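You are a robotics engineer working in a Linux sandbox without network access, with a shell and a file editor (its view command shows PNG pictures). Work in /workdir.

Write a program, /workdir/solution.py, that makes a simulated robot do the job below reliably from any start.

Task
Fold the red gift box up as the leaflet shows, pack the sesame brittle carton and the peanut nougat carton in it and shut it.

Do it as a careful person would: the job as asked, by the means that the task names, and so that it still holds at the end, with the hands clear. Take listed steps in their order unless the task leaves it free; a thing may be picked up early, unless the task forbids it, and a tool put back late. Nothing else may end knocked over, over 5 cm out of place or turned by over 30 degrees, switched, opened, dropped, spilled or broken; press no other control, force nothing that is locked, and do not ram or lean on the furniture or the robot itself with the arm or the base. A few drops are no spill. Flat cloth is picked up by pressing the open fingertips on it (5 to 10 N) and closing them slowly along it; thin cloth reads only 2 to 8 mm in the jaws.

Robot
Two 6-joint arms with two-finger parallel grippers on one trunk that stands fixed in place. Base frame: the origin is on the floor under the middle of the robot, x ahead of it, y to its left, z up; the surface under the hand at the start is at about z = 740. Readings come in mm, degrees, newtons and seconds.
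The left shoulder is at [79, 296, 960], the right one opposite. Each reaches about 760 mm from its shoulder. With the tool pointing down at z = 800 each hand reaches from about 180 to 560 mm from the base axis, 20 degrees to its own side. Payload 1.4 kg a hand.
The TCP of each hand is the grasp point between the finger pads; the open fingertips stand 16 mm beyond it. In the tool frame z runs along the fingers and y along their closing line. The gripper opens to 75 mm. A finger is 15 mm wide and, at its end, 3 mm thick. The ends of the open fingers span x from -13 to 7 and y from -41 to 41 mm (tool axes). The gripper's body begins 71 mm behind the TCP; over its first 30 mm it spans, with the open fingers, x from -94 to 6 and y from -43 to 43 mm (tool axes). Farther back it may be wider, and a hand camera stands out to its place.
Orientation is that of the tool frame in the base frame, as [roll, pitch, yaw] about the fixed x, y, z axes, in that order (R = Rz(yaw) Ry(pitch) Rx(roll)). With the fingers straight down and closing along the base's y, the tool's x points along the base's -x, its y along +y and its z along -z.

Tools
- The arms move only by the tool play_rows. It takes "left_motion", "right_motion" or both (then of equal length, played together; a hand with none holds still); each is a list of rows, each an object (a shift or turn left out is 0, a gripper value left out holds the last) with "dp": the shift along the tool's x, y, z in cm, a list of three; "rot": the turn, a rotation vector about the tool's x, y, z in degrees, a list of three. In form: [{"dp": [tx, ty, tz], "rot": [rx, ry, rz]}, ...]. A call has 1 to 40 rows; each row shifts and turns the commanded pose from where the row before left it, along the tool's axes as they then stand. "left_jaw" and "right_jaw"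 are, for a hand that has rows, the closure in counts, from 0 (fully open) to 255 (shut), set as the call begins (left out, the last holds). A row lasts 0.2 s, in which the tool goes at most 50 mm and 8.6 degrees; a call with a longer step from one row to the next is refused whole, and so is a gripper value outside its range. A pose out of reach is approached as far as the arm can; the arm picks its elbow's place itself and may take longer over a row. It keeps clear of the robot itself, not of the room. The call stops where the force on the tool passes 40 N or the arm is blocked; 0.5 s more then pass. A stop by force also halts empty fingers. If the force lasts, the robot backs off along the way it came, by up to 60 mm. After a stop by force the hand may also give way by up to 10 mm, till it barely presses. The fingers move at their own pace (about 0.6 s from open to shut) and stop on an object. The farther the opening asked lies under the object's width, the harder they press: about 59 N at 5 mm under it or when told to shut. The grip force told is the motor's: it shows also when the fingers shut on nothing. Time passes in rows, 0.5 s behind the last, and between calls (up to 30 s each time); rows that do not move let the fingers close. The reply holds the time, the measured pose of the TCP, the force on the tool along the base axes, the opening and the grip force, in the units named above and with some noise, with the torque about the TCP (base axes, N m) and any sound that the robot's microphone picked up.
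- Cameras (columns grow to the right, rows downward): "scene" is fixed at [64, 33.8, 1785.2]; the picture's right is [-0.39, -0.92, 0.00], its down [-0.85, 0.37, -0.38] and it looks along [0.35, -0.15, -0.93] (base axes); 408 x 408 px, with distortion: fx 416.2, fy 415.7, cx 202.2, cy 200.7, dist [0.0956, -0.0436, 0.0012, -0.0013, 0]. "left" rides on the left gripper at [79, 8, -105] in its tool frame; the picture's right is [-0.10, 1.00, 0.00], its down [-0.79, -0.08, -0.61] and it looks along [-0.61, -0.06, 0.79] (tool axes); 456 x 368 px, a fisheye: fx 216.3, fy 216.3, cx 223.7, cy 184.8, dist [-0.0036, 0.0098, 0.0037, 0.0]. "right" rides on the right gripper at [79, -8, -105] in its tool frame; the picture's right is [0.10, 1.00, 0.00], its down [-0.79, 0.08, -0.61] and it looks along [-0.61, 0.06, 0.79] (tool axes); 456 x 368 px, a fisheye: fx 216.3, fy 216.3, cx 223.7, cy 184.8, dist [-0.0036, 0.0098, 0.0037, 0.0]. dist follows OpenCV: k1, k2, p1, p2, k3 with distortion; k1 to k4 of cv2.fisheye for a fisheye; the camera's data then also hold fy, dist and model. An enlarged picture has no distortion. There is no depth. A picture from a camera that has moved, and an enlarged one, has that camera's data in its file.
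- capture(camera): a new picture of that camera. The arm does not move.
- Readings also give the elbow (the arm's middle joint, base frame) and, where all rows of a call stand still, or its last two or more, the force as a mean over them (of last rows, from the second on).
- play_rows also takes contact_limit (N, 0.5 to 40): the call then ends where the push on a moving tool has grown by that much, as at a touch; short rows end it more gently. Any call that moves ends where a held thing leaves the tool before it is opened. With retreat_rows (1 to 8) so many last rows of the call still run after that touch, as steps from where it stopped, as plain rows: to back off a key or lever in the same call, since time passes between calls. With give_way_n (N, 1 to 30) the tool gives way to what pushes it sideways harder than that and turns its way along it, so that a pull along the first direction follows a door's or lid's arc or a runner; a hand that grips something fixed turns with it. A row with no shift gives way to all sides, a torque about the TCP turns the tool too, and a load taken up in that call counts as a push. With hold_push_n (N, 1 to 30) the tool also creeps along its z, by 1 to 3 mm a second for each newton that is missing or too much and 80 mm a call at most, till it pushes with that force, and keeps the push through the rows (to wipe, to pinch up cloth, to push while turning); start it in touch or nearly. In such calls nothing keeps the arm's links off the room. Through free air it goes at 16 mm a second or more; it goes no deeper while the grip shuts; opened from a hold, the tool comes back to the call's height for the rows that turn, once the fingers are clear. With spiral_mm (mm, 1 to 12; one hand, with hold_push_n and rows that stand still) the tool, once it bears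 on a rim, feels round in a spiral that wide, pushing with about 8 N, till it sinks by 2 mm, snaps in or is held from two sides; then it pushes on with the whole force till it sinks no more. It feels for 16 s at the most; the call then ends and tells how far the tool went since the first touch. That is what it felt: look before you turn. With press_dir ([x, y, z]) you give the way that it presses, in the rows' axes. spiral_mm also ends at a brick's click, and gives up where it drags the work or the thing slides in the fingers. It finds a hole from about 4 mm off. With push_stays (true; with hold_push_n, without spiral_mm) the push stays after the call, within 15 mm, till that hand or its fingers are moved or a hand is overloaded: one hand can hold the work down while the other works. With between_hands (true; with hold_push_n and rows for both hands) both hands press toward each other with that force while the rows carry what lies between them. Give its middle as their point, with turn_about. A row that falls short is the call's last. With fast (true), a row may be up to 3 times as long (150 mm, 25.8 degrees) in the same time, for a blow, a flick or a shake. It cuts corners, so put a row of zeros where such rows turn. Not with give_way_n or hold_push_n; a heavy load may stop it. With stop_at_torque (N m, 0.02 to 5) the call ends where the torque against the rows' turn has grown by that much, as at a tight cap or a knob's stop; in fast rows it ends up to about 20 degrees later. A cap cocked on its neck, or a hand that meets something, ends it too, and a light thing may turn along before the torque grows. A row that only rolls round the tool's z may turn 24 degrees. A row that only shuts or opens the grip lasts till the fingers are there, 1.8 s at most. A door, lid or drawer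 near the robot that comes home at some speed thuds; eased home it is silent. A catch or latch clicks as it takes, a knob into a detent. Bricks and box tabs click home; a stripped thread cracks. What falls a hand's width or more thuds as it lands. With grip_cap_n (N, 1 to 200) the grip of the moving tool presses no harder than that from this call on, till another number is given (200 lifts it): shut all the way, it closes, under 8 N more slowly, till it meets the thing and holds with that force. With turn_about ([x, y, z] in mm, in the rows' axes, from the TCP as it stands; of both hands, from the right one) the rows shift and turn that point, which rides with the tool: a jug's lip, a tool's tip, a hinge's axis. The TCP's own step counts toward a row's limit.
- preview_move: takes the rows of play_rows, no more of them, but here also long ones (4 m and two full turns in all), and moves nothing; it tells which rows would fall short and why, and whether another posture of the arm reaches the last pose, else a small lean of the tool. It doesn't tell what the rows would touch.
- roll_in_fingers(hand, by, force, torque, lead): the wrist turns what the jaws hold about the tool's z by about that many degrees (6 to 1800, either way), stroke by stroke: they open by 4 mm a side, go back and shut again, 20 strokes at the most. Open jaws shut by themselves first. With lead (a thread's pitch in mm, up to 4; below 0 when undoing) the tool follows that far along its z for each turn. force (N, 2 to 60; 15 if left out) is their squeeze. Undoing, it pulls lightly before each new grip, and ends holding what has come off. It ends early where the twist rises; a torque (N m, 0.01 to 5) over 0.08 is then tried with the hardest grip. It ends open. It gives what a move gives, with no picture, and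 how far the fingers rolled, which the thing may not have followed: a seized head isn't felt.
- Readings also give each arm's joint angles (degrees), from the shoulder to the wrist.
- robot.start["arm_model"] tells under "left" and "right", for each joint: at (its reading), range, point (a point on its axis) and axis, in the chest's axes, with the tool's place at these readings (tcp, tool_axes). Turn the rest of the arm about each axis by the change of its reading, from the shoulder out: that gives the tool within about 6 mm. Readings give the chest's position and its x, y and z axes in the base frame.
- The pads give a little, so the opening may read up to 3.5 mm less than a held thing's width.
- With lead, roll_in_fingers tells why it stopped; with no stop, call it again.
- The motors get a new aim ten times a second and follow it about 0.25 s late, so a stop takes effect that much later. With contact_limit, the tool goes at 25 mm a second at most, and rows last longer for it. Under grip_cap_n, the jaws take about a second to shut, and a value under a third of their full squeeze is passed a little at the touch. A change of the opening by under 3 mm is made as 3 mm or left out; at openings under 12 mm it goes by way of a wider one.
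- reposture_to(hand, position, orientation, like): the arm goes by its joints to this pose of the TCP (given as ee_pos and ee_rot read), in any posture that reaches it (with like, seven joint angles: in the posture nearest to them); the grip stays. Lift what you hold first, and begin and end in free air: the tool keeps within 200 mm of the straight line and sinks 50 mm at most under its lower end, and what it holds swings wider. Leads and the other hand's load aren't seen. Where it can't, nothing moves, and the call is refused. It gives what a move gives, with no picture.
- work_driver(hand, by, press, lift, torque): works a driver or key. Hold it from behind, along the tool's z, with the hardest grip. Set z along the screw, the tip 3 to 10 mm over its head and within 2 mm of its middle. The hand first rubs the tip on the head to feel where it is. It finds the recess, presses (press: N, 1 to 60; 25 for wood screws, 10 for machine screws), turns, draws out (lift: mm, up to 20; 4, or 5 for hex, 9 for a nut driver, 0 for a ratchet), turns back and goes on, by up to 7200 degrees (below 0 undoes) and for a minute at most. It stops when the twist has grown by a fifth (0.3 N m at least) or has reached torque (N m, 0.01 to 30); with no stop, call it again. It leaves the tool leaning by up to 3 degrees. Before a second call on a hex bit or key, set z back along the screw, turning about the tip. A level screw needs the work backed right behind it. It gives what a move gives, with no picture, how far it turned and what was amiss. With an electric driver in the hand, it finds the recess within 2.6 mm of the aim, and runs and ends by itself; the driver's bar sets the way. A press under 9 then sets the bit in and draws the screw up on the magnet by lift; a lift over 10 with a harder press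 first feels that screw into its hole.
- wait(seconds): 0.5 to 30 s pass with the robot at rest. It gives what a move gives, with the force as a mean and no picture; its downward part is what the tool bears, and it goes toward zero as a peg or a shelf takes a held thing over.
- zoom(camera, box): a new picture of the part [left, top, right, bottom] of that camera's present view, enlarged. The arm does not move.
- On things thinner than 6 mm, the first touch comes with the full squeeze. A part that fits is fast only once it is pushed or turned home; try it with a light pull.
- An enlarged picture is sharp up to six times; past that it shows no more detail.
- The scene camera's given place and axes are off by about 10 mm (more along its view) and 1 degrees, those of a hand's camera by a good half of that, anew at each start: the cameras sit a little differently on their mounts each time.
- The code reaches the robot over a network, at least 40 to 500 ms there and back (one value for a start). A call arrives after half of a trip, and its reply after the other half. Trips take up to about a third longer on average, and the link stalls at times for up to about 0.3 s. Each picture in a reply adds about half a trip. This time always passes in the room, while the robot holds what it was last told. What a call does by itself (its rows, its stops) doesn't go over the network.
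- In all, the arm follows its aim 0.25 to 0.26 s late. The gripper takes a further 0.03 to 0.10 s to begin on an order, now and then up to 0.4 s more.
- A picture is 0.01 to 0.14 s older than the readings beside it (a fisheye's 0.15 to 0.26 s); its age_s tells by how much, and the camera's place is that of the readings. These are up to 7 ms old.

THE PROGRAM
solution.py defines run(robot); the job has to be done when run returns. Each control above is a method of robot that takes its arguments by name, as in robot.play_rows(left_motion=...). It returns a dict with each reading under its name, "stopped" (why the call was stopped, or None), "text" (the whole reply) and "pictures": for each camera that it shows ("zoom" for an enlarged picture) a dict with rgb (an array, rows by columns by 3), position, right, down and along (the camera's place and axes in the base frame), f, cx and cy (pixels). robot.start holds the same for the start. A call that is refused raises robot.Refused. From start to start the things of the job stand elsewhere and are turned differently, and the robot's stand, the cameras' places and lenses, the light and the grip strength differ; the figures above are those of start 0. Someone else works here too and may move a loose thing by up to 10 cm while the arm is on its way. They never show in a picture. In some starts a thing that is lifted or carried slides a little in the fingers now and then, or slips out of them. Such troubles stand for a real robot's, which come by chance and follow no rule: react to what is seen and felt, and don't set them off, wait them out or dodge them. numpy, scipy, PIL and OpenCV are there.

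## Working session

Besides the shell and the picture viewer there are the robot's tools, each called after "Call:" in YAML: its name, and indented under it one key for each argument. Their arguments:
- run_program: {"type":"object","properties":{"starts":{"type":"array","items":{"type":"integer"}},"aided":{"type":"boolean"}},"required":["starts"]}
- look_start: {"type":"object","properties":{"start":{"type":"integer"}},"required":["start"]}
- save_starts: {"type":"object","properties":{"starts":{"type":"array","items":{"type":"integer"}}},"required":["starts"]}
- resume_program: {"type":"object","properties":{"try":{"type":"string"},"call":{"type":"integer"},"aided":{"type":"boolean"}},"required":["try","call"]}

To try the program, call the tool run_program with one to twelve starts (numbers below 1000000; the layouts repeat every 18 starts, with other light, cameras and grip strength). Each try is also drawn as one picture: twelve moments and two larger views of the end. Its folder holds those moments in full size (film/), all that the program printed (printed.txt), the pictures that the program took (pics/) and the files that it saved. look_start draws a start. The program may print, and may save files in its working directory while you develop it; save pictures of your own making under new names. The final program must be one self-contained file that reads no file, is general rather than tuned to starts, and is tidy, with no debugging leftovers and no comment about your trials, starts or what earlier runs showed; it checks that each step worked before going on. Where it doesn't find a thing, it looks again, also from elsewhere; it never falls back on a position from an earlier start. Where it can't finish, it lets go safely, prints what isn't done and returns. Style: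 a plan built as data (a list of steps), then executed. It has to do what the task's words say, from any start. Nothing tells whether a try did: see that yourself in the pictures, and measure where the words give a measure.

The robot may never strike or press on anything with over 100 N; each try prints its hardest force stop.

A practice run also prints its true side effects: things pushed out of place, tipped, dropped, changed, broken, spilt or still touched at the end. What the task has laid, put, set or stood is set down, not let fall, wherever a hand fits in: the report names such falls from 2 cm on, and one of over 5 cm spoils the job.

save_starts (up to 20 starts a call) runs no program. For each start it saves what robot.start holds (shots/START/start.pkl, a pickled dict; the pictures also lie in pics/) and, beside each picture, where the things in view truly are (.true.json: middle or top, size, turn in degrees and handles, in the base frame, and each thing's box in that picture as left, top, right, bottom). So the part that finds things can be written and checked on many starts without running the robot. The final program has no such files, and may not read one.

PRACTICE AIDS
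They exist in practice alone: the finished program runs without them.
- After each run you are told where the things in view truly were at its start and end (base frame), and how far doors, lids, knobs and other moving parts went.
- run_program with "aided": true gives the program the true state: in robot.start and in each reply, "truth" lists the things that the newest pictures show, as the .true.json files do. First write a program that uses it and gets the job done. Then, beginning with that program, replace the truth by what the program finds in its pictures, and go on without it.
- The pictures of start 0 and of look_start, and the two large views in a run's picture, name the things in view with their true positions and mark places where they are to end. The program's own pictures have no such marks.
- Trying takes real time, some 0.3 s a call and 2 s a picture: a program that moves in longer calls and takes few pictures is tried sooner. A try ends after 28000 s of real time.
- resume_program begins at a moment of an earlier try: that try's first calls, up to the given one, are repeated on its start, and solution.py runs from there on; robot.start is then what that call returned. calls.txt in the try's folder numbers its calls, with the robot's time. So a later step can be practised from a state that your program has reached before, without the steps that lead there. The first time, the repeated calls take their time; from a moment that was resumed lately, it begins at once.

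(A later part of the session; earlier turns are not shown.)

```bash
cd /workdir && sed -n 1,260p src/j_job.py
```

```text
# ---------------------------------------------------------------- folding and packing

def springs_back_to(angle):
    """Where a crease comes to rest that was bent this far."""
    return 0.6 * (angle - 13)


class Job(Bench):
    """The steps of the leaflet. Each begins and ends with both hands watching the box."""

    def __init__(self, robot):
        super().__init__(robot)
        self.arms_known = False
        self.locked = set()         # sides whose tabs have clicked home

    def calibrate(self):
        self.learn_arms()
        self.arms_known = True

    def pin(self, hand, pose, force=19):
        """Presses the flat card to the table with this force."""
        self.go({hand: [backed_off(pose, 70), backed_off(pose, 9)]}, jaws={hand: 75})
        self.go({hand: [pose, pushing(pose, -force * UP)]}, speed=20)

    def unpin(self, hand, pose):
        self.go({hand: [pose, backed_off(pose, 80)]}, speed=100)

    def bend(self, hand, pose, angles, force, most):
        """Pushes a crease through these angles, as hard as it takes to keep up; returns the angle reached."""
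        for angle in angles:
            waypoint, way = pose(angle), (pose(angle + 1) - pose(angle - 1))[:3] / 2
            for _ in range(3):
                self.go({hand: [pushing(waypoint, force * unit(way))]}, speed=50)
                lag = (waypoint[:3] - self.rig.felt(hand, waypoint[9:])) @ unit(way)
                force = np.clip(force + np.clip(0.12 * lag, -1, 1.2), 0, most)
                if lag < 5:
                    break
        return angle - lag / np.linalg.norm(way)

    def prise(self, hand, fold, crease, edge, heading, lean, top, press, grip):
        """Squeezes a flat panel between its crease and its free edge, and tips it up to the angle top."""
        rig, crease, edge = self.rig, vec(crease, 0), vec(edge, 0)
        out, width = unit(edge - crease), np.linalg.norm(edge - crease)
        finger, wide = crease - 11 * out, width + 16

        def pose(*arguments, **options):
            return spanning(finger, out, heading, lean, *arguments, **options)

        self.make_way(hand, in_room(hand, pose(wide), self.belief.pose))
        self.go({hand: [shifted(pose(wide), z=50)]}, jaws={hand: wide}, rest=1, grip_cap_n=200)
        self.check_unmoved(hand)
        start, tilt = max(0, self.angle(fold)), 0
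        self.go({hand: [shifted(pose(wide), z=8)]}, speed=60)
        finger = finger - rig.off(hand, pose(wide))
        self.go({hand: [pose(wide, share=0.5), pose(wide, 0, 7, 0.4)]}, speed=22)
        span = width * cos(start) + 1
        self.go({hand: [pose(wide, 0, 7, 0.4)]}, jaws={hand: span}, rest=3)
        finger = finger + rig.off(hand, pose(span))
        self.go({hand: [pose(span, 0, press, 0.9)]}, speed=40, may_slide=True)
        self.go({hand: [pose(span, 0, press, 0.9)]}, jaws={hand: span - 3.3}, grip_cap_n=grip, rest=4, may_slide=True)
        for number, ahead in enumerate(np.linspace(0, top - start, int((top - start) / 15) + 2)[1:]):
            if rig.opening(hand) < min(span, width * cos(start)) - 8:
                break
            span, tilt = rig.opening(hand), ahead
            self.go({hand: [pose(span, tilt, press)]}, jaws={hand: 1 - number % 2}, grip_cap_n=grip, speed=40, may_slide=True)
        self.go({hand: [pose(75, tilt, press / 2)]}, jaws={hand: 75}, grip_cap_n=200, rest=2)
        self.go({hand: [pose(75, tilt), backed_off(pose(75, tilt), 25), shifted(pose(75), z=90)]})
        return {fold: springs_back_to(start + tilt)}

    def lift_front_wall(self):
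        """With the box near the robot, the hand goes farther along the wall and leans less, to keep off the trunk."""
        x, lean = keyed([(288, -52, 5), (322, -24, 12)], self.belief.pose[0])
        return self.prise('right', 'front', (x, -53.5), (x, -111.8), 0, lean, 52, 18, 10)

    def lift_wing(self):
        self.go({'right': [BESIDE_LID]})
        expected = self.prise('right', 'right wing', (70, 174), (119.7, 174), -90, 34, 38, 14, 7)
        self.go({'right': [BESIDE_LID]})
        return expected

    def pinch_flat_wing(self):
        """Slips a finger under the wing of the flat lid, turns the wing up and takes it."""
        axes = tool(*lid_lift(0, 0, 45)[3:6])

        def lower_finger(at, back=0.0, force=(0, 0, 0)):
            return aim_axes(at, axes, force, vec(1, -12, 15.5 - back))

        self.pin('left', ON_LID, 12)
        self.go({'right': [BESIDE_LID, lower_finger((130, 166, 40))]}, jaws={'right': 24}, rest=1)
        self.check_unmoved('right')
        self.go({'right': [lower_finger((126, 166, 9))]}, speed=60)
        self.go({'right': [lower_finger((125, 166, 2.5), 0, (0, 0, -1)), lower_finger((112, 166, 2.5), 0, (-3, 0, 0))]},
                speed=20, may_slide=True)
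        path = [lower_finger(folded(wing=wing).place('right wing', (119.7, 166, 0)), back)
                for wing, back in ((20, 7), (30, 9), (40, 12), (46, 16))]
        deep = aim_axes(folded(wing=46).place('right wing', (98, 166, 0)), axes, point=vec(0, -12, 8))
        self.go({'right': path + [deep]}, speed=40)
        self.pinch({'right': lid_lift(0, 0, 45)}, eased=6, speed=20)
        self.unpin('left', ON_LID)
        self.pin('left', ON_SIDE_WALL)

    def raise_back_wall(self):
        """Lifts the lid by its wing and so bends the back wall well past upright, for it springs back.

        Where the flat blank has to lie near the robot, there is room for only a part of that bend at first.
        """
        in_full = self.belief.pose[0] > 320 or self.angle('back') > 30
        if self.angle('back') < 10:
            self.pinch_flat_wing()
        else:
            self.pin('left', ON_SIDE_WALL)
            self.check_unmoved('right')
            pose = lid_lift(self.angle('back'), self.angle('lid'), self.angle('right wing'))
            self.go({'right': [backed_off(pose, 50), pose]}, jaws={'right': 30}, speed=80)
            self.pinch({'right': pose}, eased=6)
        self.go({'right': [lid_lift(back, lid, wing, 1) for back, lid, wing in
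                           ((15, 5, 45), (30, 9, 45), (45, 11, 45), (60, 13, 45), (75, 15, 42))
                           if back > min(self.angle('back'), 70)]}, speed=40)
        self.pinch({'right': lid_lift(75, 15, 42, 1)})
        reached = self.bend('right', lid_push, (85, 97, 109, 121) + (132, 143, 153, 161) * int(in_full), 3.5, 12)
        self.rig.call('wait', seconds=25 if in_full else 5)
        keys = ((125, -33, 18), (105, -24, 20), (92, -18, 22)) if in_full else ((92, -14, 22), (72, -8, 24))
        self.go({'right': [lid_lift(*key) for key in keys]}, speed=40)
        self.rig.jaws({'right': 30})
        self.go({'right': [backed_off(lid_lift(*keys[-1]), 55)]})
        self.unpin('left', ON_SIDE_WALL)
        ears = dict.fromkeys(['left back ear', 'right back ear'], min(0, 1.4 * (143 - reached)))
        return {'back': springs_back_to(reached) + 3, 'lid': keys[-1][1] - 2, 'right wing': 23, **ears}

    def raise_front_wall(self):
        self.pin('left', ON_SIDE_WALL)
        self.check_unmoved('right')
        self.go({'right': [aim(at, 0, (10, -20)) for at in ((60, -122, 100), (30, -121, 40), (30, -119, 9))]}, jaws={'right': 0})
        self.go({'right': [aim((30, -107, 9), 0, (10, -20))] + [front_push(a) for a in range(35, 111, 15)]}, speed=50)
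        reached = self.bend('right', front_push, (125, 138, 148), 3.2, 9)
        self.rig.call('wait', seconds=25)
        self.go({'right': [backed_off(front_push(a), 0) for a in (120, 100, 75)] + [aim((40, -80, 110), 0, (10, -20))]}, speed=80)
        self.unpin('left', ON_SIDE_WALL)
        return {'front': springs_back_to(reached) + 10}

    def fold_ear(self, hand, wall):
        def push(angle):
            return ear_push(wall, angle)

        way = 1 if wall == 'front' else -1
        self.pin(other(hand), ON_SIDE_WALL)
        self.check_unmoved(hand)
        first = -5 if wall == 'front' else -25
        behind, after = backed_off(shifted(push(first), y=-20 * way), 0), backed_off(push(72), 0)
        over, clear = ((30, 0, 55), (35, 0, 55)) if wall == 'front' else ((50, -5, 45), (50, -25, 50))
        self.go({hand: [shifted(behind, *over), behind]}, jaws={hand: 0})
        self.go({hand: [push(angle) for angle in np.linspace(first, 112, 7)]}, speed=50)
        reached = self.bend(hand, push, (131, 149, 164), 1.2, 3)
        self.go({hand: [backed_off(push(angle), 0) for angle in (140, 112, 92)] + [after, shifted(after, *clear)]}, speed=70)
        self.unpin(other(hand), ON_SIDE_WALL)
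        return {f'{hand} {wall} ear': springs_back_to(reached) - 4, wall: self.angle(wall) - 7}

    def raise_side_wall(self, side):
        """One hand tips the box by its front wall, so that the other gets under the side wall."""
        def low(x, z):
            return aim((x, -18, z), -90, (47, -18))

        holder = other(side)
        self.pinch_front_wall(holder)
        self.look([side], drift=4, expect={'front': 90})
        self.go({side: [low(225, 70), low(212, 14)], holder: [wall_pinch(tilt=7)]}, jaws={side: 0}, rest=1)
        self.go({side: [low(182, 14)]}, speed=60)
        self.go({side: [side_push(25, 3, 0.3)], holder: [wall_pinch()]}, speed=40)
        self.go({side: [side_push(a, a / 9, 0.6) for a in (40, 55, 70, 80, 92)] + [side_push(90, 35, 1)]}, speed=60, rest=10)
        path = [side_push(a, 10, 0) for a in (80, 60, 40)]
        self.go({side: path + [shifted(path[-1], 35, 0, 25), aim((200, -50, 170), -30, (15, -10))]}, speed=80)
        self.free_front_wall(holder)
        return {side + ' outer': 47, side + ' top': 4, side + ' inner': 4, 'front': 82}

    def straighten_back_wall(self, hand):
        """Pulls the back wall upright by its ear, which else stands too high for the side wall to go over it."""
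        back, ear = self.angle('back'), self.angle(hand + ' back ear')
        taken, pulled = ear_pinch(back, ear), ear_pinch(91, 96, (0, -0.3, -1))
        self.go({hand: [shifted(taken, 0, -25, 50), taken]}, jaws={hand: 26})
        self.pinch({hand: taken}, eased=20)
        self.go({hand: [ear_pinch(back, 96), pulled]}, speed=30, rest=1, may_slide=True)
        self.rig.jaws({hand: 26})
        self.go({hand: [shifted(backed_off(pulled, 0), 0, -25, 50)]})
        self.watch([hand])
        self.look([hand], expect={'back': 88, hand + ' outer': self.angle(hand + ' outer')})

    def press_tabs_home(self, side, grip):
        """Holds the doubled side wall lightly and draws the fingers down it, till its tabs click."""
        rig, clicks = self.rig, self.rig.clicks
        try:
            for closure in range(3):
                self.go({side: [side_squeeze(force=1)]}, jaws={side: closure}, grip_cap_n=200, speed=30, rest=4, may_slide=True)
                if rig.opening(side) < 6.7 and rig.reading[side + '_grip_force'] > 30:
                    break
            height = rig.felt(side)[2]
            for force in (2, *grip + vec(4, 8, 11, 14, 17, 20)):
                if rig.clicks == clicks and rig.felt(side)[2] > 8:
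                    self.go({side: [side_squeeze(z=height, force=force)]}, jaws={side: 0}, grip_cap_n=grip, speed=30, rest=3,
                            may_slide=True)
        finally:
            if rig.clicks > clicks:
                self.locked.add(side)
                self.belief.fix({f'{side} {part}': 89.5 for part in ('outer', 'top', 'inner', 'front ear', 'back ear')})
                self.belief.fix({'front': 89.5, 'back': 88.5})
        here = side_squeeze(z=rig.felt(side)[2])
        self.go({side: [here]}, may_slide=True)
        self.go({side: [here]}, jaws={side: 24 if side in self.locked else 16}, rest=4, grip_cap_n=200)

    def roll_over(self, side):
        """Rolls the inner wall over into the box, which leaves the fingers astride both walls."""
        outer = self.angle(side + ' outer')
        inner = outer + self.angle(side + ' top') + self.angle(side + ' inner')
        if inner > 245:
            return self.go({side: [shifted(side_squeeze(72, 95), y=-20), side_squeeze(72)]}, jaws={side: 36}, speed=80)
        start = shifted(side_roll(inner - 4, outer - 4), x=14)
        self.go({side: [shifted(start, 15, 0, 60), start]}, jaws={side: 50})
        self.go({side: [side_roll(a, min(90, a - inner + outer - 2), 0.8)
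                        for a in np.linspace(inner + 2, max(120, inner + 45), 4)]}, speed=60, rest=1)
        self.bend(side, side_roll, [a for a in (140, 160, 180, 200, 218) if a > min(inner + 45, 210)], 1.2, 5)
        self.go({side: [side_squeeze(68, 26, 2), side_squeeze(68, force=3)]}, jaws={side: 26}, speed=40, may_slide=True)

    def lock_side_wall(self, side):
        """One hand holds the front wall upright while the other doubles the side wall over the ears."""
        holder = other(side)
        self.pinch_front_wall(holder)
        self.look([side], drift=4, expect={'front': 90})
        if self.angle('back') < 85 and self.angle(side + ' inner') < 30:
            self.straighten_back_wall(side)
        self.roll_over(side)
        for part in ('outer', 'top', 'inner'):
            self.belief.assume(f'{side} {part}', 85, 10)
        for grip in (7, 10, 13):
            self.press_tabs_home(side, grip)
            if side in self.locked:
                break
            self.go({side: [side_squeeze(force=-3)]}, speed=30, may_slide=True)
        self.go({side: [shifted(side_squeeze(z=95), y=-20)]}, jaws={side: 24 if side in self.locked else 40}, may_slide=True)
        self.free_front_wall(holder)
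        if side not in self.locked:
            raise Setback('the tabs did not click')

    def pack(self, name):
        """Lays a carton in the box: the first along the back wall, the second before it."""
        if name in self.packed:
            return
        y, tilt = (-23, 8) if self.packed else (26, -17)
        ways = self.ways_to_pack(self.cartons[name][0])
        if not ways:
            raise Setback(f'the {name} carton lies where it cannot be packed from')
        hand, lean = ways[0]
        size = self.take(name, hand, lean, self.belief.pose)

        def over(x, y, z, tilt=0.0):
            waypoint = aim_axes((x, y, z), turn((1, 0, 0), -tilt) @ tool(0, lean, 0), point=HELD)
            return in_room(hand, waypoint, self.belief.pose)

        lay = self.carried[1]
        out, behind, _ = self.belief.to_box(lay[:3])
        path = [over(215, behind - 40, CARRY_HEIGHT)] * int(abs(out) < 200 and behind > 80) + [over(215, -10, 45)]
        self.carry(name, size, [vec(waypoint[:3], lay[3:]) for waypoint in path] + [over(205, -25, 92)], rest=1)
```

```bash
cd /workdir && cat src/y_plan.py src/z_run.py && cat src/f_rig.py
```

```text
# ---------------------------------------------------------------- the plan

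Step = namedtuple('Step', 'name action place creases check needs', defaults=[None])
# Where the box is to stand, at least inset from the table's front edge; its shape there, and where the hands come low.
Place = namedtuple('Place', 'x yaw inset slack shape hand_room')
ROUND_THE_BOX = [(-170, 170, -125, 112)]
ASKEW = Place(370, -128, 100, 17, folded(), [(-60, 10, -135, -100), (110, 145, 150, 200)])
FOR_LIFTING = Place(394, -90, 62, 14, folded(), [(0, 230, 100, 230)])
FOR_BACK_WALL = FOR_LIFTING._replace(shape=folded(back=60, lid=-10))
FOR_FRONT_WALL = Place(396, -90, 62, 14, folded(back=88), [(0, 100, -135, -100)])
FOR_EARS = Place(364, -90, 62, 13, folded(back=88, front=88), ROUND_THE_BOX)
FOR_SIDE_WALLS = FOR_EARS._replace(x=368, slack=20, hand_room=[(-245, 245, -60, 40)])
FOR_LID = Place(364, -90, 62, 14, folded(back=88, front=88, outer=88), ROUND_THE_BOX)
ROUGHLY = FOR_LID._replace(x=368, slack=20)
FOR_SHUTTING = FOR_LID._replace(x=358, slack=32)
TRIES = 5


def bent(*limits):
    """A check that each of these creases, given with its least angle, is bent at least so far."""
    return lambda job: all(job.angle(fold) >= least for fold, least in limits)


def make_plan():
    """The steps in their order: name, action, the box's place, the creases moved, the check, and a step that must still hold."""
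    plan = [Step('find the blank and the cartons', Job.survey, None, [], lambda job: len(job.cartons) == len(CARTONS)),
            Step('learn how the arms stand', Job.calibrate, ASKEW, [], lambda job: job.arms_known),
            Step('lift a wing', Job.lift_wing, ASKEW, ['right wing'], bent(('right wing', 7))),
            Step('lift the front wall', Job.lift_front_wall, ASKEW, ['front'], bent(('front', 18))),
            Step('lift the back wall', Job.raise_back_wall, FOR_LIFTING, ['back', 'lid', 'right wing'], bent(('back', 40))),
            Step('raise the back wall', Job.raise_back_wall, FOR_BACK_WALL, ['back', 'lid', 'right wing'], bent(('back', 83))),
            Step('raise the front wall', Job.raise_front_wall, FOR_FRONT_WALL, ['front'], bent(('front', 78)))]
    plan += [Step(f'fold the {side} {wall} ear in', partial(Job.fold_ear, hand=side, wall=wall), FOR_EARS,
                  [f'{side} {wall} ear', wall], bent((f'{side} {wall} ear', 72)))
             for side in ('right', 'left') for wall in ('back', 'front')]
    plan += [Step(f'raise the {side} side wall', partial(Job.raise_side_wall, side=side), FOR_SIDE_WALLS,
                  [side + ' outer', 'front'], bent((side + ' outer', 30))) for side in ('right', 'left')]
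    plan += [Step(f'roll the {side} inner wall in', partial(Job.lock_side_wall, side=side), ROUGHLY,
                  [side + ' outer', side + ' top', side + ' inner'], lambda job, side=side: side in job.locked)
             for side in ('left', 'right')]
    plan += [Step(f'pack the {name} carton', partial(Job.pack, name=name), ROUGHLY, [], lambda job, name=name: name in job.packed)
             for name in CARTONS]
    lid = ['lid', 'tuck', 'left wing', 'right wing']
    plan += [Step('fold the wings', Job.fold_wings, FOR_LID, lid, bent(('left wing', 42), ('right wing', 42))),
             Step('fold the tuck', Job.fold_tuck, FOR_LID, lid, bent(('tuck', 60))),
             Step('lead the wings into the box', Job.enter_wings, FOR_LID, lid,
                  bent(('lid', 28), ('left wing', 75), ('right wing', 75)))]
    return plan + [Step('shut the lid', Job.shut_lid, FOR_SHUTTING, lid, bent(('lid', 84)), needs=plan[-1])]


def carry_out(job, step, later):
    """Does a step till its check is met, and returns whether it is; later are the steps that follow."""
    sure = True
    for tries_left in range(TRIES, -1, -1):
        try:
            if job.table and not sure:
                job.find_box()
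            sure = False
            if step.check(job) or not tries_left or step.needs and not carry_out(job, step.needs, later):
                break
            job.loose = step.creases
            if step.place:
                job.arrange([each.place for each in [step] + later])
            expected = step.action(job)
            job.watch()
            job.look(drift=4, expect=expected)
            sure = step.check(job)
        except Exception as trouble:        # whatever it was, the hands let go before anything else is tried
            print(f'{step.name}: {trouble!r}')
            job.withdraw()
    return step.check(job)


def run(robot):
    job, plan = Job(robot), make_plan()
    for number, step in enumerate(plan):
        if not carry_out(job, step, plan[number + 1:]):
            job.withdraw()
            print('Not done:', '; '.join(step.name for step in plan[number:]))
            return
    print('The box is folded, packed and shut.')
# ---------------------------------------------------------------- moving and looking

FINGER_END = np.array([6.0, 2.0, 15.5])      # as the hand's camera sees it; y counts from the finger's inner face


def aim(at, heading, lean=(0, 0), force=(0, 0, 0), point=TIP):
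    """A waypoint: the tool's point is at this place and pushes with this force, the tool standing as tool() says."""
    return vec(at, heading, lean, force, point)


def aim_axes(at, rot, force=(0, 0, 0), point=TIP):
    """Like aim, for a tool whose axes are given."""
    back = -rot[:, 2]
    lean = unit(back[:2]) * np.degrees(np.arccos(np.clip(back[2], -1, 1)))
    upright = matrix([lean[1], -lean[0], 0]) @ rot
    return aim(at, np.degrees(np.arctan2(upright[1, 0], upright[0, 0])), lean, force, point)


def lowest(heading, lean=(0, 0), opening=0.0):
    """The point of the fingers' ends that comes down on the table first."""
    down = np.clip(-tool(heading, *lean)[2] * 20, -1, 1)
    return TIP + [5 * down[0], (2 + opening / 2) * down[1], 0]


def shifted(waypoint, x=0.0, y=0.0, z=0.0):
    return waypoint + vec(x, y, z, np.zeros(9))


def pushing(waypoint, force):
    return vec(waypoint[:6], force, waypoint[9:])


def backed_off(waypoint, mm):
    """The waypoint drawn back along the fingers, with no push."""
    return pushing(shifted(waypoint, *-mm * tool(*waypoint[3:6])[:, 2]), np.zeros(3))


def in_room(hand, waypoint, frame):
    """A waypoint written for the right hand in a frame [x, y, yaw] on the table; the left takes its mirror image."""
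    if hand == 'left':
        waypoint = waypoint * [-1, 1, 1, -1, -1, 1, -1, 1, 1, 1, -1, 1] + 180 * np.eye(12)[3]
    spin = turn(UP, frame[2])
    at, heading, lean, force, point = np.split(waypoint, [3, 4, 6, 9])
    return aim(spin @ at + vec(frame[:2], TABLE), heading + frame[2], spin[:2, :2] @ lean, spin @ force, point)


def as_rows(shift, spin, parts):
    """A shift and a turn of the tool as so many rows."""
    return [{'dp': (shift @ matrix(spin * k / parts) / (10 * parts)).tolist(), 'rot': (spin / parts).tolist()} for k in range(parts)]


class Rig:
    """The robot, moved along waypoints of its fingertips' true places."""

    def __init__(self, robot):
        self.robot, self.reading = robot, robot.start
        chest, axes = np.array(self.reading['chest position']), self.reading['chest axes']
        self.arms = {hand: Arm(self.reading['arm_model'][hand], chest, axes) for hand in HANDS}
        self.belief = Belief(self.arms)
        self.sent, self.planned, self.force, self.lead, self.mount = {}, {}, {}, {}, {}
        self.clicks = 0             # how many have been heard
        self.working = HANDS        # the hands that were moved last
        self.unsure_fingers = {(hand, side): [] for hand in HANDS for side in (-1, 1)}      # where each has shown
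        for hand in HANDS:
            self.take_over(hand)
            view, (p, rot) = View(self.reading['pictures'][hand]), self.sent[hand]
            self.mount[hand] = (view.place - p) @ rot, rot.T @ view.rot

    def call(self, control, **arguments):
        reply = getattr(self.robot, control)(**arguments)
        self.clicks += reply.get('text', '').count('click')
        if 'clock' in reply:
            self.reading = reply
        return reply

    def joints(self, hand):
        return np.array(self.reading[hand + '_joint angles'])[Arm.JOINTS]

    def take_over(self, hand):
        """Goes on from where the hand is read to be."""
        rot = Rotation.from_euler('xyz', self.reading[hand + '_ee_rot'], degrees=True).as_matrix()
        self.sent[hand] = np.array(self.reading[hand + '_ee_pos'], float), rot
        self.planned[hand], self.force[hand], self.lead[hand] = self.joints(hand), np.zeros(3), np.zeros(6)

    def start_afresh(self, hand):
        """Makes the robot's aim for a hand and ours the same again, which a move that falls short puts apart."""
        lead = self.lead[hand]
        self.take_over(hand)
        self.lead[hand] = lead
        try:
            self.call('reposture_to', hand=hand, position=self.reading[hand + '_ee_pos'],
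                      orientation=self.reading[hand + '_ee_rot'], like=self.reading[hand + '_joint angles'])
        except self.robot.Refused as refusal:
            print(f'the {hand} hand was not set afresh ({refusal})')

    def opening(self, hand):
        return self.reading[hand + '_opening']

    def felt(self, hand, point=TIP):
        """Where a point of the tool truly is in the box frame, mirrored for the left hand as its waypoints are."""
        side = 1 if hand == 'right' else -1
        p, rot, _, _ = self.arms[hand].true_chain(self.joints(hand), self.lead[hand])
        return self.belief.to_box(p + rot @ (point * [1, side, 1])) * [side, 1, 1]

    def off(self, hand, waypoint):
        """How far, on the level, the hand truly is from a waypoint in the box frame."""
        return (self.felt(hand, waypoint[9:]) - waypoint[:3]) * [1, 1, 0]

    def natural(self, hand, at):
        """The heading at which this hand's wrist is not rolled."""
        x, y = self.arms[hand].points[0][:2] - at[:2]
        return np.degrees(np.arctan2(y, x)) % 360

    def present(self, hand, point=TIP):
        """The waypoint, in the room, that the hand was last sent to."""
        p, rot, _, _ = self.arms[hand].true_chain(self.planned[hand])
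        return aim_axes(p + rot @ point, rot, self.force[hand], point)

    def posture(self, hand, waypoint, near=None):
        near = vec(30, 30, 90, 50, 90, 0) if near is None else near
        return self.arms[hand].solve(waypoint[:3], tool(*waypoint[3:6]), waypoint[9:], near)

    def ease(self, hand, waypoints, opening):
        """The least ease of the arm at these waypoints."""
        postures = (self.posture(hand, waypoint) for waypoint in waypoints)
        return min(self.arms[hand].ease(q, opening) if reached else -50 for q, reached in postures)

    def step(self, hand, waypoint, roughly):
        """The shift and turn that bring the hand to a waypoint, allowing for its soft and sticking joints."""
        arm = self.arms[hand]
        q, reached = self.posture(hand, waypoint, self.planned[hand])
        if not reached and not roughly:
            raise Setback(f'the {hand} hand cannot reach {np.round(waypoint[:6])}')
        self.lead[hand] = np.clip(self.lead[hand] + (q - self.planned[hand]) / 0.1, -1, 1)
        self.planned[hand], self.force[hand] = q, waypoint[6:9]
        p, rot, points, axes = arm.chain(q)
        torque = np.cross(axes, p + rot @ waypoint[9:] - points) @ waypoint[6:9]
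        q = q + torque / STIFFNESS + (STICTION + BACKLASH) * self.lead[hand]
        p, rot, _, _ = arm.chain(np.clip(q, *arm.range.T))
        (last_p, last_rot), self.sent[hand] = self.sent[hand], (p, rot)
        return (p - last_p) @ last_rot, rotvec(last_rot.T @ rot)

    def move(self, paths, speed=120, rest=0, jaws=None, roughly=False, may_slide=False, **options):
        """Moves each hand of paths through its waypoints (in the room), the hands keeping step.

        With roughly, poses that the joints do not allow are approached as nearly as they do.
        With may_slide, the move goes on to its last waypoints once if it stops, as where the card slips or jolts.
        """
        plans = {hand: [self.present(hand, path[0][9:])] + [w.copy() for w in path] for hand, path in paths.items()}
        stages = max(map(len, plans.values()))
        for hand, plan in plans.items():
            plan += [plan[-1]] * (stages - len(plan))
            for w in plan:
                w[3] = self.natural(hand, w) + wrap(w[3] - self.natural(hand, w))
        kept = [dict(d) for d in (self.sent, self.planned, self.force, self.lead)]
        rows = {hand: [] for hand in plans}
        try:
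            for k in range(1, stages):
                changes = [np.split(plan[k] - plan[k - 1], [3, 6, 9]) for plan in plans.values()]
                count = max(max(np.linalg.norm(shift) * 5 / speed, 1,
                                np.linalg.norm(spin) / min(5, speed / 8) + np.linalg.norm(force) / 2)
                            for shift, spin, force, _ in changes)
                for t in np.linspace(0, 1, int(np.ceil(count)) + 1)[1:]:
                    steps = [self.step(hand, plan[k - 1] + t * (plan[k] - plan[k - 1]), roughly) for hand, plan in plans.items()]
                    parts = 1 + int(max(max(np.linalg.norm(shift) / 48, np.linalg.norm(spin) / 8.4) for shift, spin in steps))
                    for hand, (shift, spin) in zip(plans, steps):
                        rows[hand] += as_rows(shift, spin, parts)
        except Setback:
            self.sent, self.planned, self.force, self.lead = kept
            raise
        for hand, opening in (jaws or {}).items():
            options[hand + '_jaw'] = int(round(255 * (1 - opening / 75)))
        self.working, total = tuple(paths), len(next(iter(rows.values()))) + rest
        for first in range(0, total, 40):
            motions = {hand + '_motion': (r + [{}] * rest)[first:first + 40] for hand, r in rows.items()}
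            try:
                reply = self.call('play_rows', **motions, **options)
            except self.robot.Refused as refusal:
                reply = {'stopped': f'refused: {refusal}'}
            if reply['stopped'] or 'out of reach' in reply['text']:
                for hand in HANDS:
                    self.take_over(hand) if reply['stopped'] else self.start_afresh(hand)
                if may_slide and reply['stopped']:
                    return self.move({hand: path[-1:] for hand, path in paths.items()}, speed, rest, **options)
                raise Setback(f'a move fell short ({reply["stopped"] or "out of reach"})')

    def go(self, paths, frame=None, **options):
        """Like move, with waypoints as in_room takes them; the frame is the box's unless given."""
        frame = self.belief.pose if frame is None else frame
        self.move({hand: [in_room(hand, w, frame) for w in path] for hand, path in paths.items()}, **options)

    def jaws(self, openings, **options):
        self.move({hand: [self.present(hand)] for hand in openings}, jaws=openings, rest=4, **options)

    def shot(self, camera, box=None):
        """A new picture, or an enlarged part of one, with what is needed to place its camera."""
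        if box is None:
            shot = View(self.call('capture', camera=camera)['pictures'][camera])
        else:
            shot = View(self.call('zoom', camera=camera, box=[int(v) for v in box])['pictures']['zoom'])
        shot.camera, shot.mount = camera, self.mount[camera]
        shot.q, shot.lead = self.joints(camera), self.lead[camera]
        shot.play = 0.5 + 0.15 * np.linalg.norm(self.force[camera])
        return shot

    def learn_fingers(self, whole):
        """Finds the ends of the open fingers in a shot's camera, and learns from each once two pictures agree on it."""
        for (hand, side), seen in list(self.unsure_fingers.items()):
            if hand != whole.camera:
                continue
            point = (FINGER_END + [0, 37.5, 0]) * [1, side, 1]
            middle = whole.lens(self.belief.finger_ray(whole, point))
            close = self.shot(hand, vec(middle - [38, 34], middle + [38, 34]))
            ends = [close.lens(self.belief.finger_ray(close, point + [ahead, 0, 0])) for ahead in (0, 1)]
            pixel = finger_end(close, unit(ends[1] - ends[0]))
            if pixel is None or np.linalg.norm(pixel - ends[0]) > close.focal[0] / 7:
                continue
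            ray = close.rays(pixel) @ close.rot
            if any(np.linalg.norm(ray - earlier) < 0.004 for earlier in seen):
                self.belief.learn_finger(close, point, pixel)
                del self.unsure_fingers[hand, side]
            seen.append(ray)
```

```bash
cd /workdir && ls runs | tail -30 && for d in runs/08[45]_*; do echo "$d: $(grep -n -i 'click' $d/calls.txt $d/log.txt 2>/dev/null | cut -c1-200 | head -8)"; done | head -120
```

```text
080_start777777
080_start800044
080_start900058
081_start800044
082_start400019
083_start800044
084_start1008
084_start1009
084_start1010
084_start1011
084_start1012
084_start1013
084_start1014
084_start1015
084_start1016
084_start1017
084_start1018
084_start1024
085_start2000
085_start2005
085_start2008
085_start2009
085_start2010
085_start2011
085_start2012
085_start2013
085_start2014
085_start2015
085_start2017
085_start2019
runs/084_start1008: runs/084_start1008/log.txt:288: 356  805   mv press_tabs_home:1809<lock_side_wall:1844  l[-76 -20  15] d[ 0 -2 -7] F[ 2  0 10] o6.6 g6  ['heard: click, click']
runs/084_start1008/log.txt:313: 384  860   mv press_tabs_home:1809<lock_side_wall:1844  r[ 76 -20  18] d[-2  0 -8] F[-1  0 10] o6.6 g6  ['heard: click, click']
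runs/084_start1009: runs/084_start1009/log.txt:386: 486  874   mv press_tabs_home:1809<lock_side_wall:1844  l[-76 -20  26] d[ 2 -2 -5] F[ 3  1 14] o6.2 g14  ['heard: click, click']
runs/084_start1009/log.txt:410: 513  918   mv press_tabs_home:1809<lock_side_wall:1844  r[ 76 -20  18] d[ 0 -3 -3] F[-2  0  9] o6.2 g9  ['heard: click, click']
runs/084_start1010: runs/084_start1010/log.txt:344: 428  761   mv press_tabs_home:1809<lock_side_wall:1844  l[-76 -20  16] d[-5 -3 -2] F[ 0  0 13] o6.1 g10  ['heard: click, click']
runs/084_start1010/log.txt:369: 455  804   mv press_tabs_home:1809<lock_side_wall:1844  r[ 76 -20  14] d[ 1  0 -2] F[-1 -1 12] o6.1 g10  ['heard: click, click']
runs/084_start1011: runs/084_start1011/log.txt:401: 548  930   mv press_tabs_home:1809<lock_side_wall:1844  l[-76 -20  17] d[ 2 -3 -4] F[ 2 -1 15] o6.3 g10  ['heard: click, click']
runs/084_start1011/log.txt:430: 586  986   mv press_tabs_home:1809<lock_side_wall:1844  r[ 76 -20  17] d[ 1 -2 -4] F[-1  0 14] o6.3 g11  ['heard: click, click']
runs/084_start1012: runs/084_start1012/log.txt:324: 404  829   mv press_tabs_home:1809<lock_side_wall:1844  l[-76 -20  15] d[ 2 -2 -4] F[ 2 -1 14] o6.2 g11  ['heard: click, click']
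runs/084_start1012/log.txt:349: 432  879   mv press_tabs_home:1809<lock_side_wall:1844  r[ 76 -20  16] d[  1  -4 -10] F[-2  0  9] o6.4 g6  ['heard: click, click']
runs/084_start1013: runs/084_start1013/log.txt:332: 417  736   mv press_tabs_home:1809<lock_side_wall:1844  l[-76 -20  16] d[  1  -4 -10] F[4 0 8] o6.5 g6  ['heard: click, click']
runs/084_start1013/log.txt:356: 444  777   mv press_tabs_home:1809<lock_side_wall:1844  r[ 76 -20  17] d[ 0 -3 -3] F[-1  0 12] o6.3 g10  ['heard: click, click']
runs/084_start1014: runs/084_start1014/log.txt:335: 416  910   mv press_tabs_home:1809<lock_side_wall:1844  l[-76 -20  16] d[  1  -4 -12] F[3 0 7] o6.5 g5  ['heard: click, click']
runs/084_start1014/log.txt:360: 444  962   mv press_tabs_home:1809<lock_side_wall:1844  r[ 76 -20  16] d[  1  -5 -13] F[-3  1  7] o6.5 g5  ['heard: click, click']
runs/084_start1015: runs/084_start1015/log.txt:338: 425  928   mv press_tabs_home:1809<lock_side_wall:1844  l[-76 -20  16] d[ 2 -3 -4] F[ 1 -2 14] o6.2 g9  ['heard: click, click']
runs/084_start1015/log.txt:363: 453  983   mv press_tabs_home:1809<lock_side_wall:1844  r[ 76 -20  16] d[ 0 -2 -4] F[ 0 -2 14] o6.2 g9  ['heard: click, click']
runs/084_start1016: runs/084_start1016/log.txt:332: 417  867   mv press_tabs_home:1809<lock_side_wall:1844  l[-76 -20  14] d[  0  -5 -11] F[ 2  0 10] o6.4 g6  ['heard: click, click']
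runs/084_start1016/log.txt:357: 445  918   mv press_tabs_home:1809<lock_side_wall:1844  r[ 76 -20  16] d[  1  -3 -13] F[-2  1  8] o6.4 g4  ['heard: click, click']
runs/084_start1017: runs/084_start1017/log.txt:309: 383  887   mv press_tabs_home:1809<lock_side_wall:1844  l[-76 -20  16] d[  0  -6 -12] F[2 0 7] o6.5 g5  ['heard: click, click']
runs/084_start1017/log.txt:333: 410  941   mv press_tabs_home:1809<lock_side_wall:1844  r[ 76 -20  17] d[ 1 -1 -3] F[-1  0 11] o6.2 g10  ['heard: click, click']
runs/084_start1018: runs/084_start1018/log.txt:368: 471  854   mv press_tabs_home:1809<lock_side_wall:1844  l[-76 -20  16] d[ 2 -1 -4] F[ 1 -1 15] o6.2 g10  ['heard: click, click']
runs/084_start1018/log.txt:393: 499  898   mv press_tabs_home:1809<lock_side_wall:1844  r[ 76 -20  17] d[ 1 -1 -3] F[-1  1 14] o6.2 g10  ['heard: click, click']
runs/084_start1024: runs/084_start1024/log.txt:387: 490  936   mv press_tabs_home:1809<lock_side_wall:1844  l[-76 -20  16] d[ 3 -5 -5] F[ 2  0 14] o6.3 g10  ['heard: click, click']
runs/084_start1024/log.txt:412: 518  985   mv press_tabs_home:1809<lock_side_wall:1844  r[ 76 -20  18] d[-1 -3 -5] F[-1  0 13] o6.3 g9  ['heard: click, click']
runs/085_start2000: runs/085_start2000/log.txt:323: 404  789   mv press_tabs_home:1809<lock_side_wall:1844  l[-76 -20  15] d[  0  -3 -10] F[1 1 9] o6.5 g6  ['heard: click, click']
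runs/085_start2000/log.txt:348: 432  836   mv press_tabs_home:1809<lock_side_wall:1844  r[ 76 -20  17] d[ -1  -1 -10] F[-1  1  8] o6.5 g6  ['heard: click, click']
runs/085_start2005: runs/085_start2005/log.txt:334: 417  746   mv press_tabs_home:1809<lock_side_wall:1844  l[-76 -20  17] d[ 1 -1 -4] F[ 1 -1 15] o6.5 g10  ['heard: click, click']
runs/085_start2005/log.txt:359: 445  790   mv press_tabs_home:1809<lock_side_wall:1844  r[ 76 -20  17] d[ 0  0 -4] F[-2  0 14] o6.5 g10  ['heard: click, click']
runs/085_start2008: runs/085_start2008/log.txt:339: 428  783   mv press_tabs_home:1809<lock_side_wall:1844  l[-76 -20  15] d[  0  -3 -12] F[2 0 8] o6.4 g5  ['heard: click, click']
runs/085_start2008/log.txt:364: 456  828   mv press_tabs_home:1809<lock_side_wall:1844  r[ 76 -20  15] d[  1  -3 -11] F[-2  2  8] o6.4 g4  ['heard: click, click']
runs/085_start2009: runs/085_start2009/log.txt:363: 470  825   mv press_tabs_home:1809<lock_side_wall:1844  l[-76 -20  16] d[ 3 -7 -7] F[ 2 -2 11] o6.3 g9  ['heard: click, click']
runs/085_start2009/log.txt:388: 498  868   mv press_tabs_home:1809<lock_side_wall:1844  r[ 76 -20  16] d[  0  -3 -12] F[-3  0  8] o6.6 g6  ['heard: click, click']
runs/085_start2010: runs/085_start2010/log.txt:312: 388  698   mv press_tabs_home:1809<lock_side_wall:1844  l[-76 -20  28] d[ 1  0 -3] F[ 2  1 14] o6.5 g12  ['heard: click, click']
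runs/085_start2010/log.txt:336: 415  740   mv press_tabs_home:1809<lock_side_wall:1844  r[ 76 -20  17] d[ 1  0 -7] F[-1  1  7] o6.5 g6  ['heard: click, click']
runs/085_start2011: runs/085_start2011/log.txt:325: 405  892   mv press_tabs_home:1809<lock_side_wall:1844  l[-76 -20  17] d[ 2 -3 -4] F[ 1  0 12] o6.3 g10  ['heard: click, click']
runs/085_start2011/log.txt:350: 433  945   mv press_tabs_home:1809<lock_side_wall:1844  r[ 76 -20  15] d[ -1  -5 -12] F[-2  1  9] o6.5 g6  ['heard: click, click']
runs/085_start2012: runs/085_start2012/log.txt:300: 378  725   mv press_tabs_home:1809<lock_side_wall:1844  l[-76 -20  17] d[ 0 -1 -4] F[ 1 -1 14] o6.3 g10  ['heard: click, click']
runs/085_start2012/log.txt:325: 406  771   mv press_tabs_home:1809<lock_side_wall:1844  r[ 76 -20  18] d[-1 -2 -5] F[-1  0 13] o6.3 g10  ['heard: click, click']
runs/085_start2013: runs/085_start2013/log.txt:317: 393  863   mv press_tabs_home:1809<lock_side_wall:1844  l[-76 -20  16] d[ -1 -10 -14] F[2 2 9] o6.3 g6  ['heard: click, click']
runs/085_start2013/log.txt:342: 421  916   mv press_tabs_home:1809<lock_side_wall:1844  r[ 76 -20  16] d[  1  -1 -11] F[-2  0  9] o6.5 g6  ['heard: click, click']
runs/085_start2014: runs/085_start2014/log.txt:386: 489  937   mv press_tabs_home:1809<lock_side_wall:1844  l[-76 -20  17] d[ 2 -3 -5] F[ 2  1 13] o6.2 g10  ['heard: click, click']
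runs/085_start2014/log.txt:411: 517  986   mv press_tabs_home:1809<lock_side_wall:1844  r[ 76 -20  16] d[-1 -2 -5] F[-2  0 13] o6.2 g10  ['heard: click, click']
runs/085_start2015: runs/085_start2015/log.txt:325: 406  858   mv press_tabs_home:1809<lock_side_wall:1844  l[-76 -20  16] d[ 2 -5 -6] F[ 2 -1 12] o6.3 g9  ['heard: click, click']
runs/085_start2015/log.txt:350: 434  910   mv press_tabs_home:1809<lock_side_wall:1844  r[ 76 -20  17] d[ 1 -2 -6] F[-1  0 12] o6.3 g9  ['heard: click, click']
runs/085_start2017: runs/085_start2017/log.txt:368: 464  805   mv press_tabs_home:1817<lock_side_wall:1844  l[-76 -20   7] d[ 3 -4  1] F[ 0 -1  5] o6.3 g9  ['heard: click, click']
runs/085_start2017/log.txt:435: 534  924 !! roll the left inner wall in: Setback('the tabs did not click')
runs/085_start2017/log.txt:479: 580 1001 !! roll the left inner wall in: Setback('the tabs did not click')
runs/085_start2017/log.txt:527: 630 1089 !! roll the left inner wall in: Setback('the tabs did not click')
runs/085_start2017/log.txt:575: 680 1175 !! roll the left inner wall in: Setback('the tabs did not click')
runs/085_start2019: runs/085_start2019/log.txt:346: 432  962   mv press_tabs_home:1809<lock_side_wall:1844  l[-76 -20  17] d[ 1 -4 -5] F[ 2  1 13] o6.3 g10  ['heard: click, click']
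runs/085_start2019/log.txt:371: 460 1018   mv press_tabs_home:1809<lock_side_wall:1844  r[ 76 -20  17] d[-2 -1 -5] F[-1 -1 13] o6.3 g10  ['heard: click, click']
```

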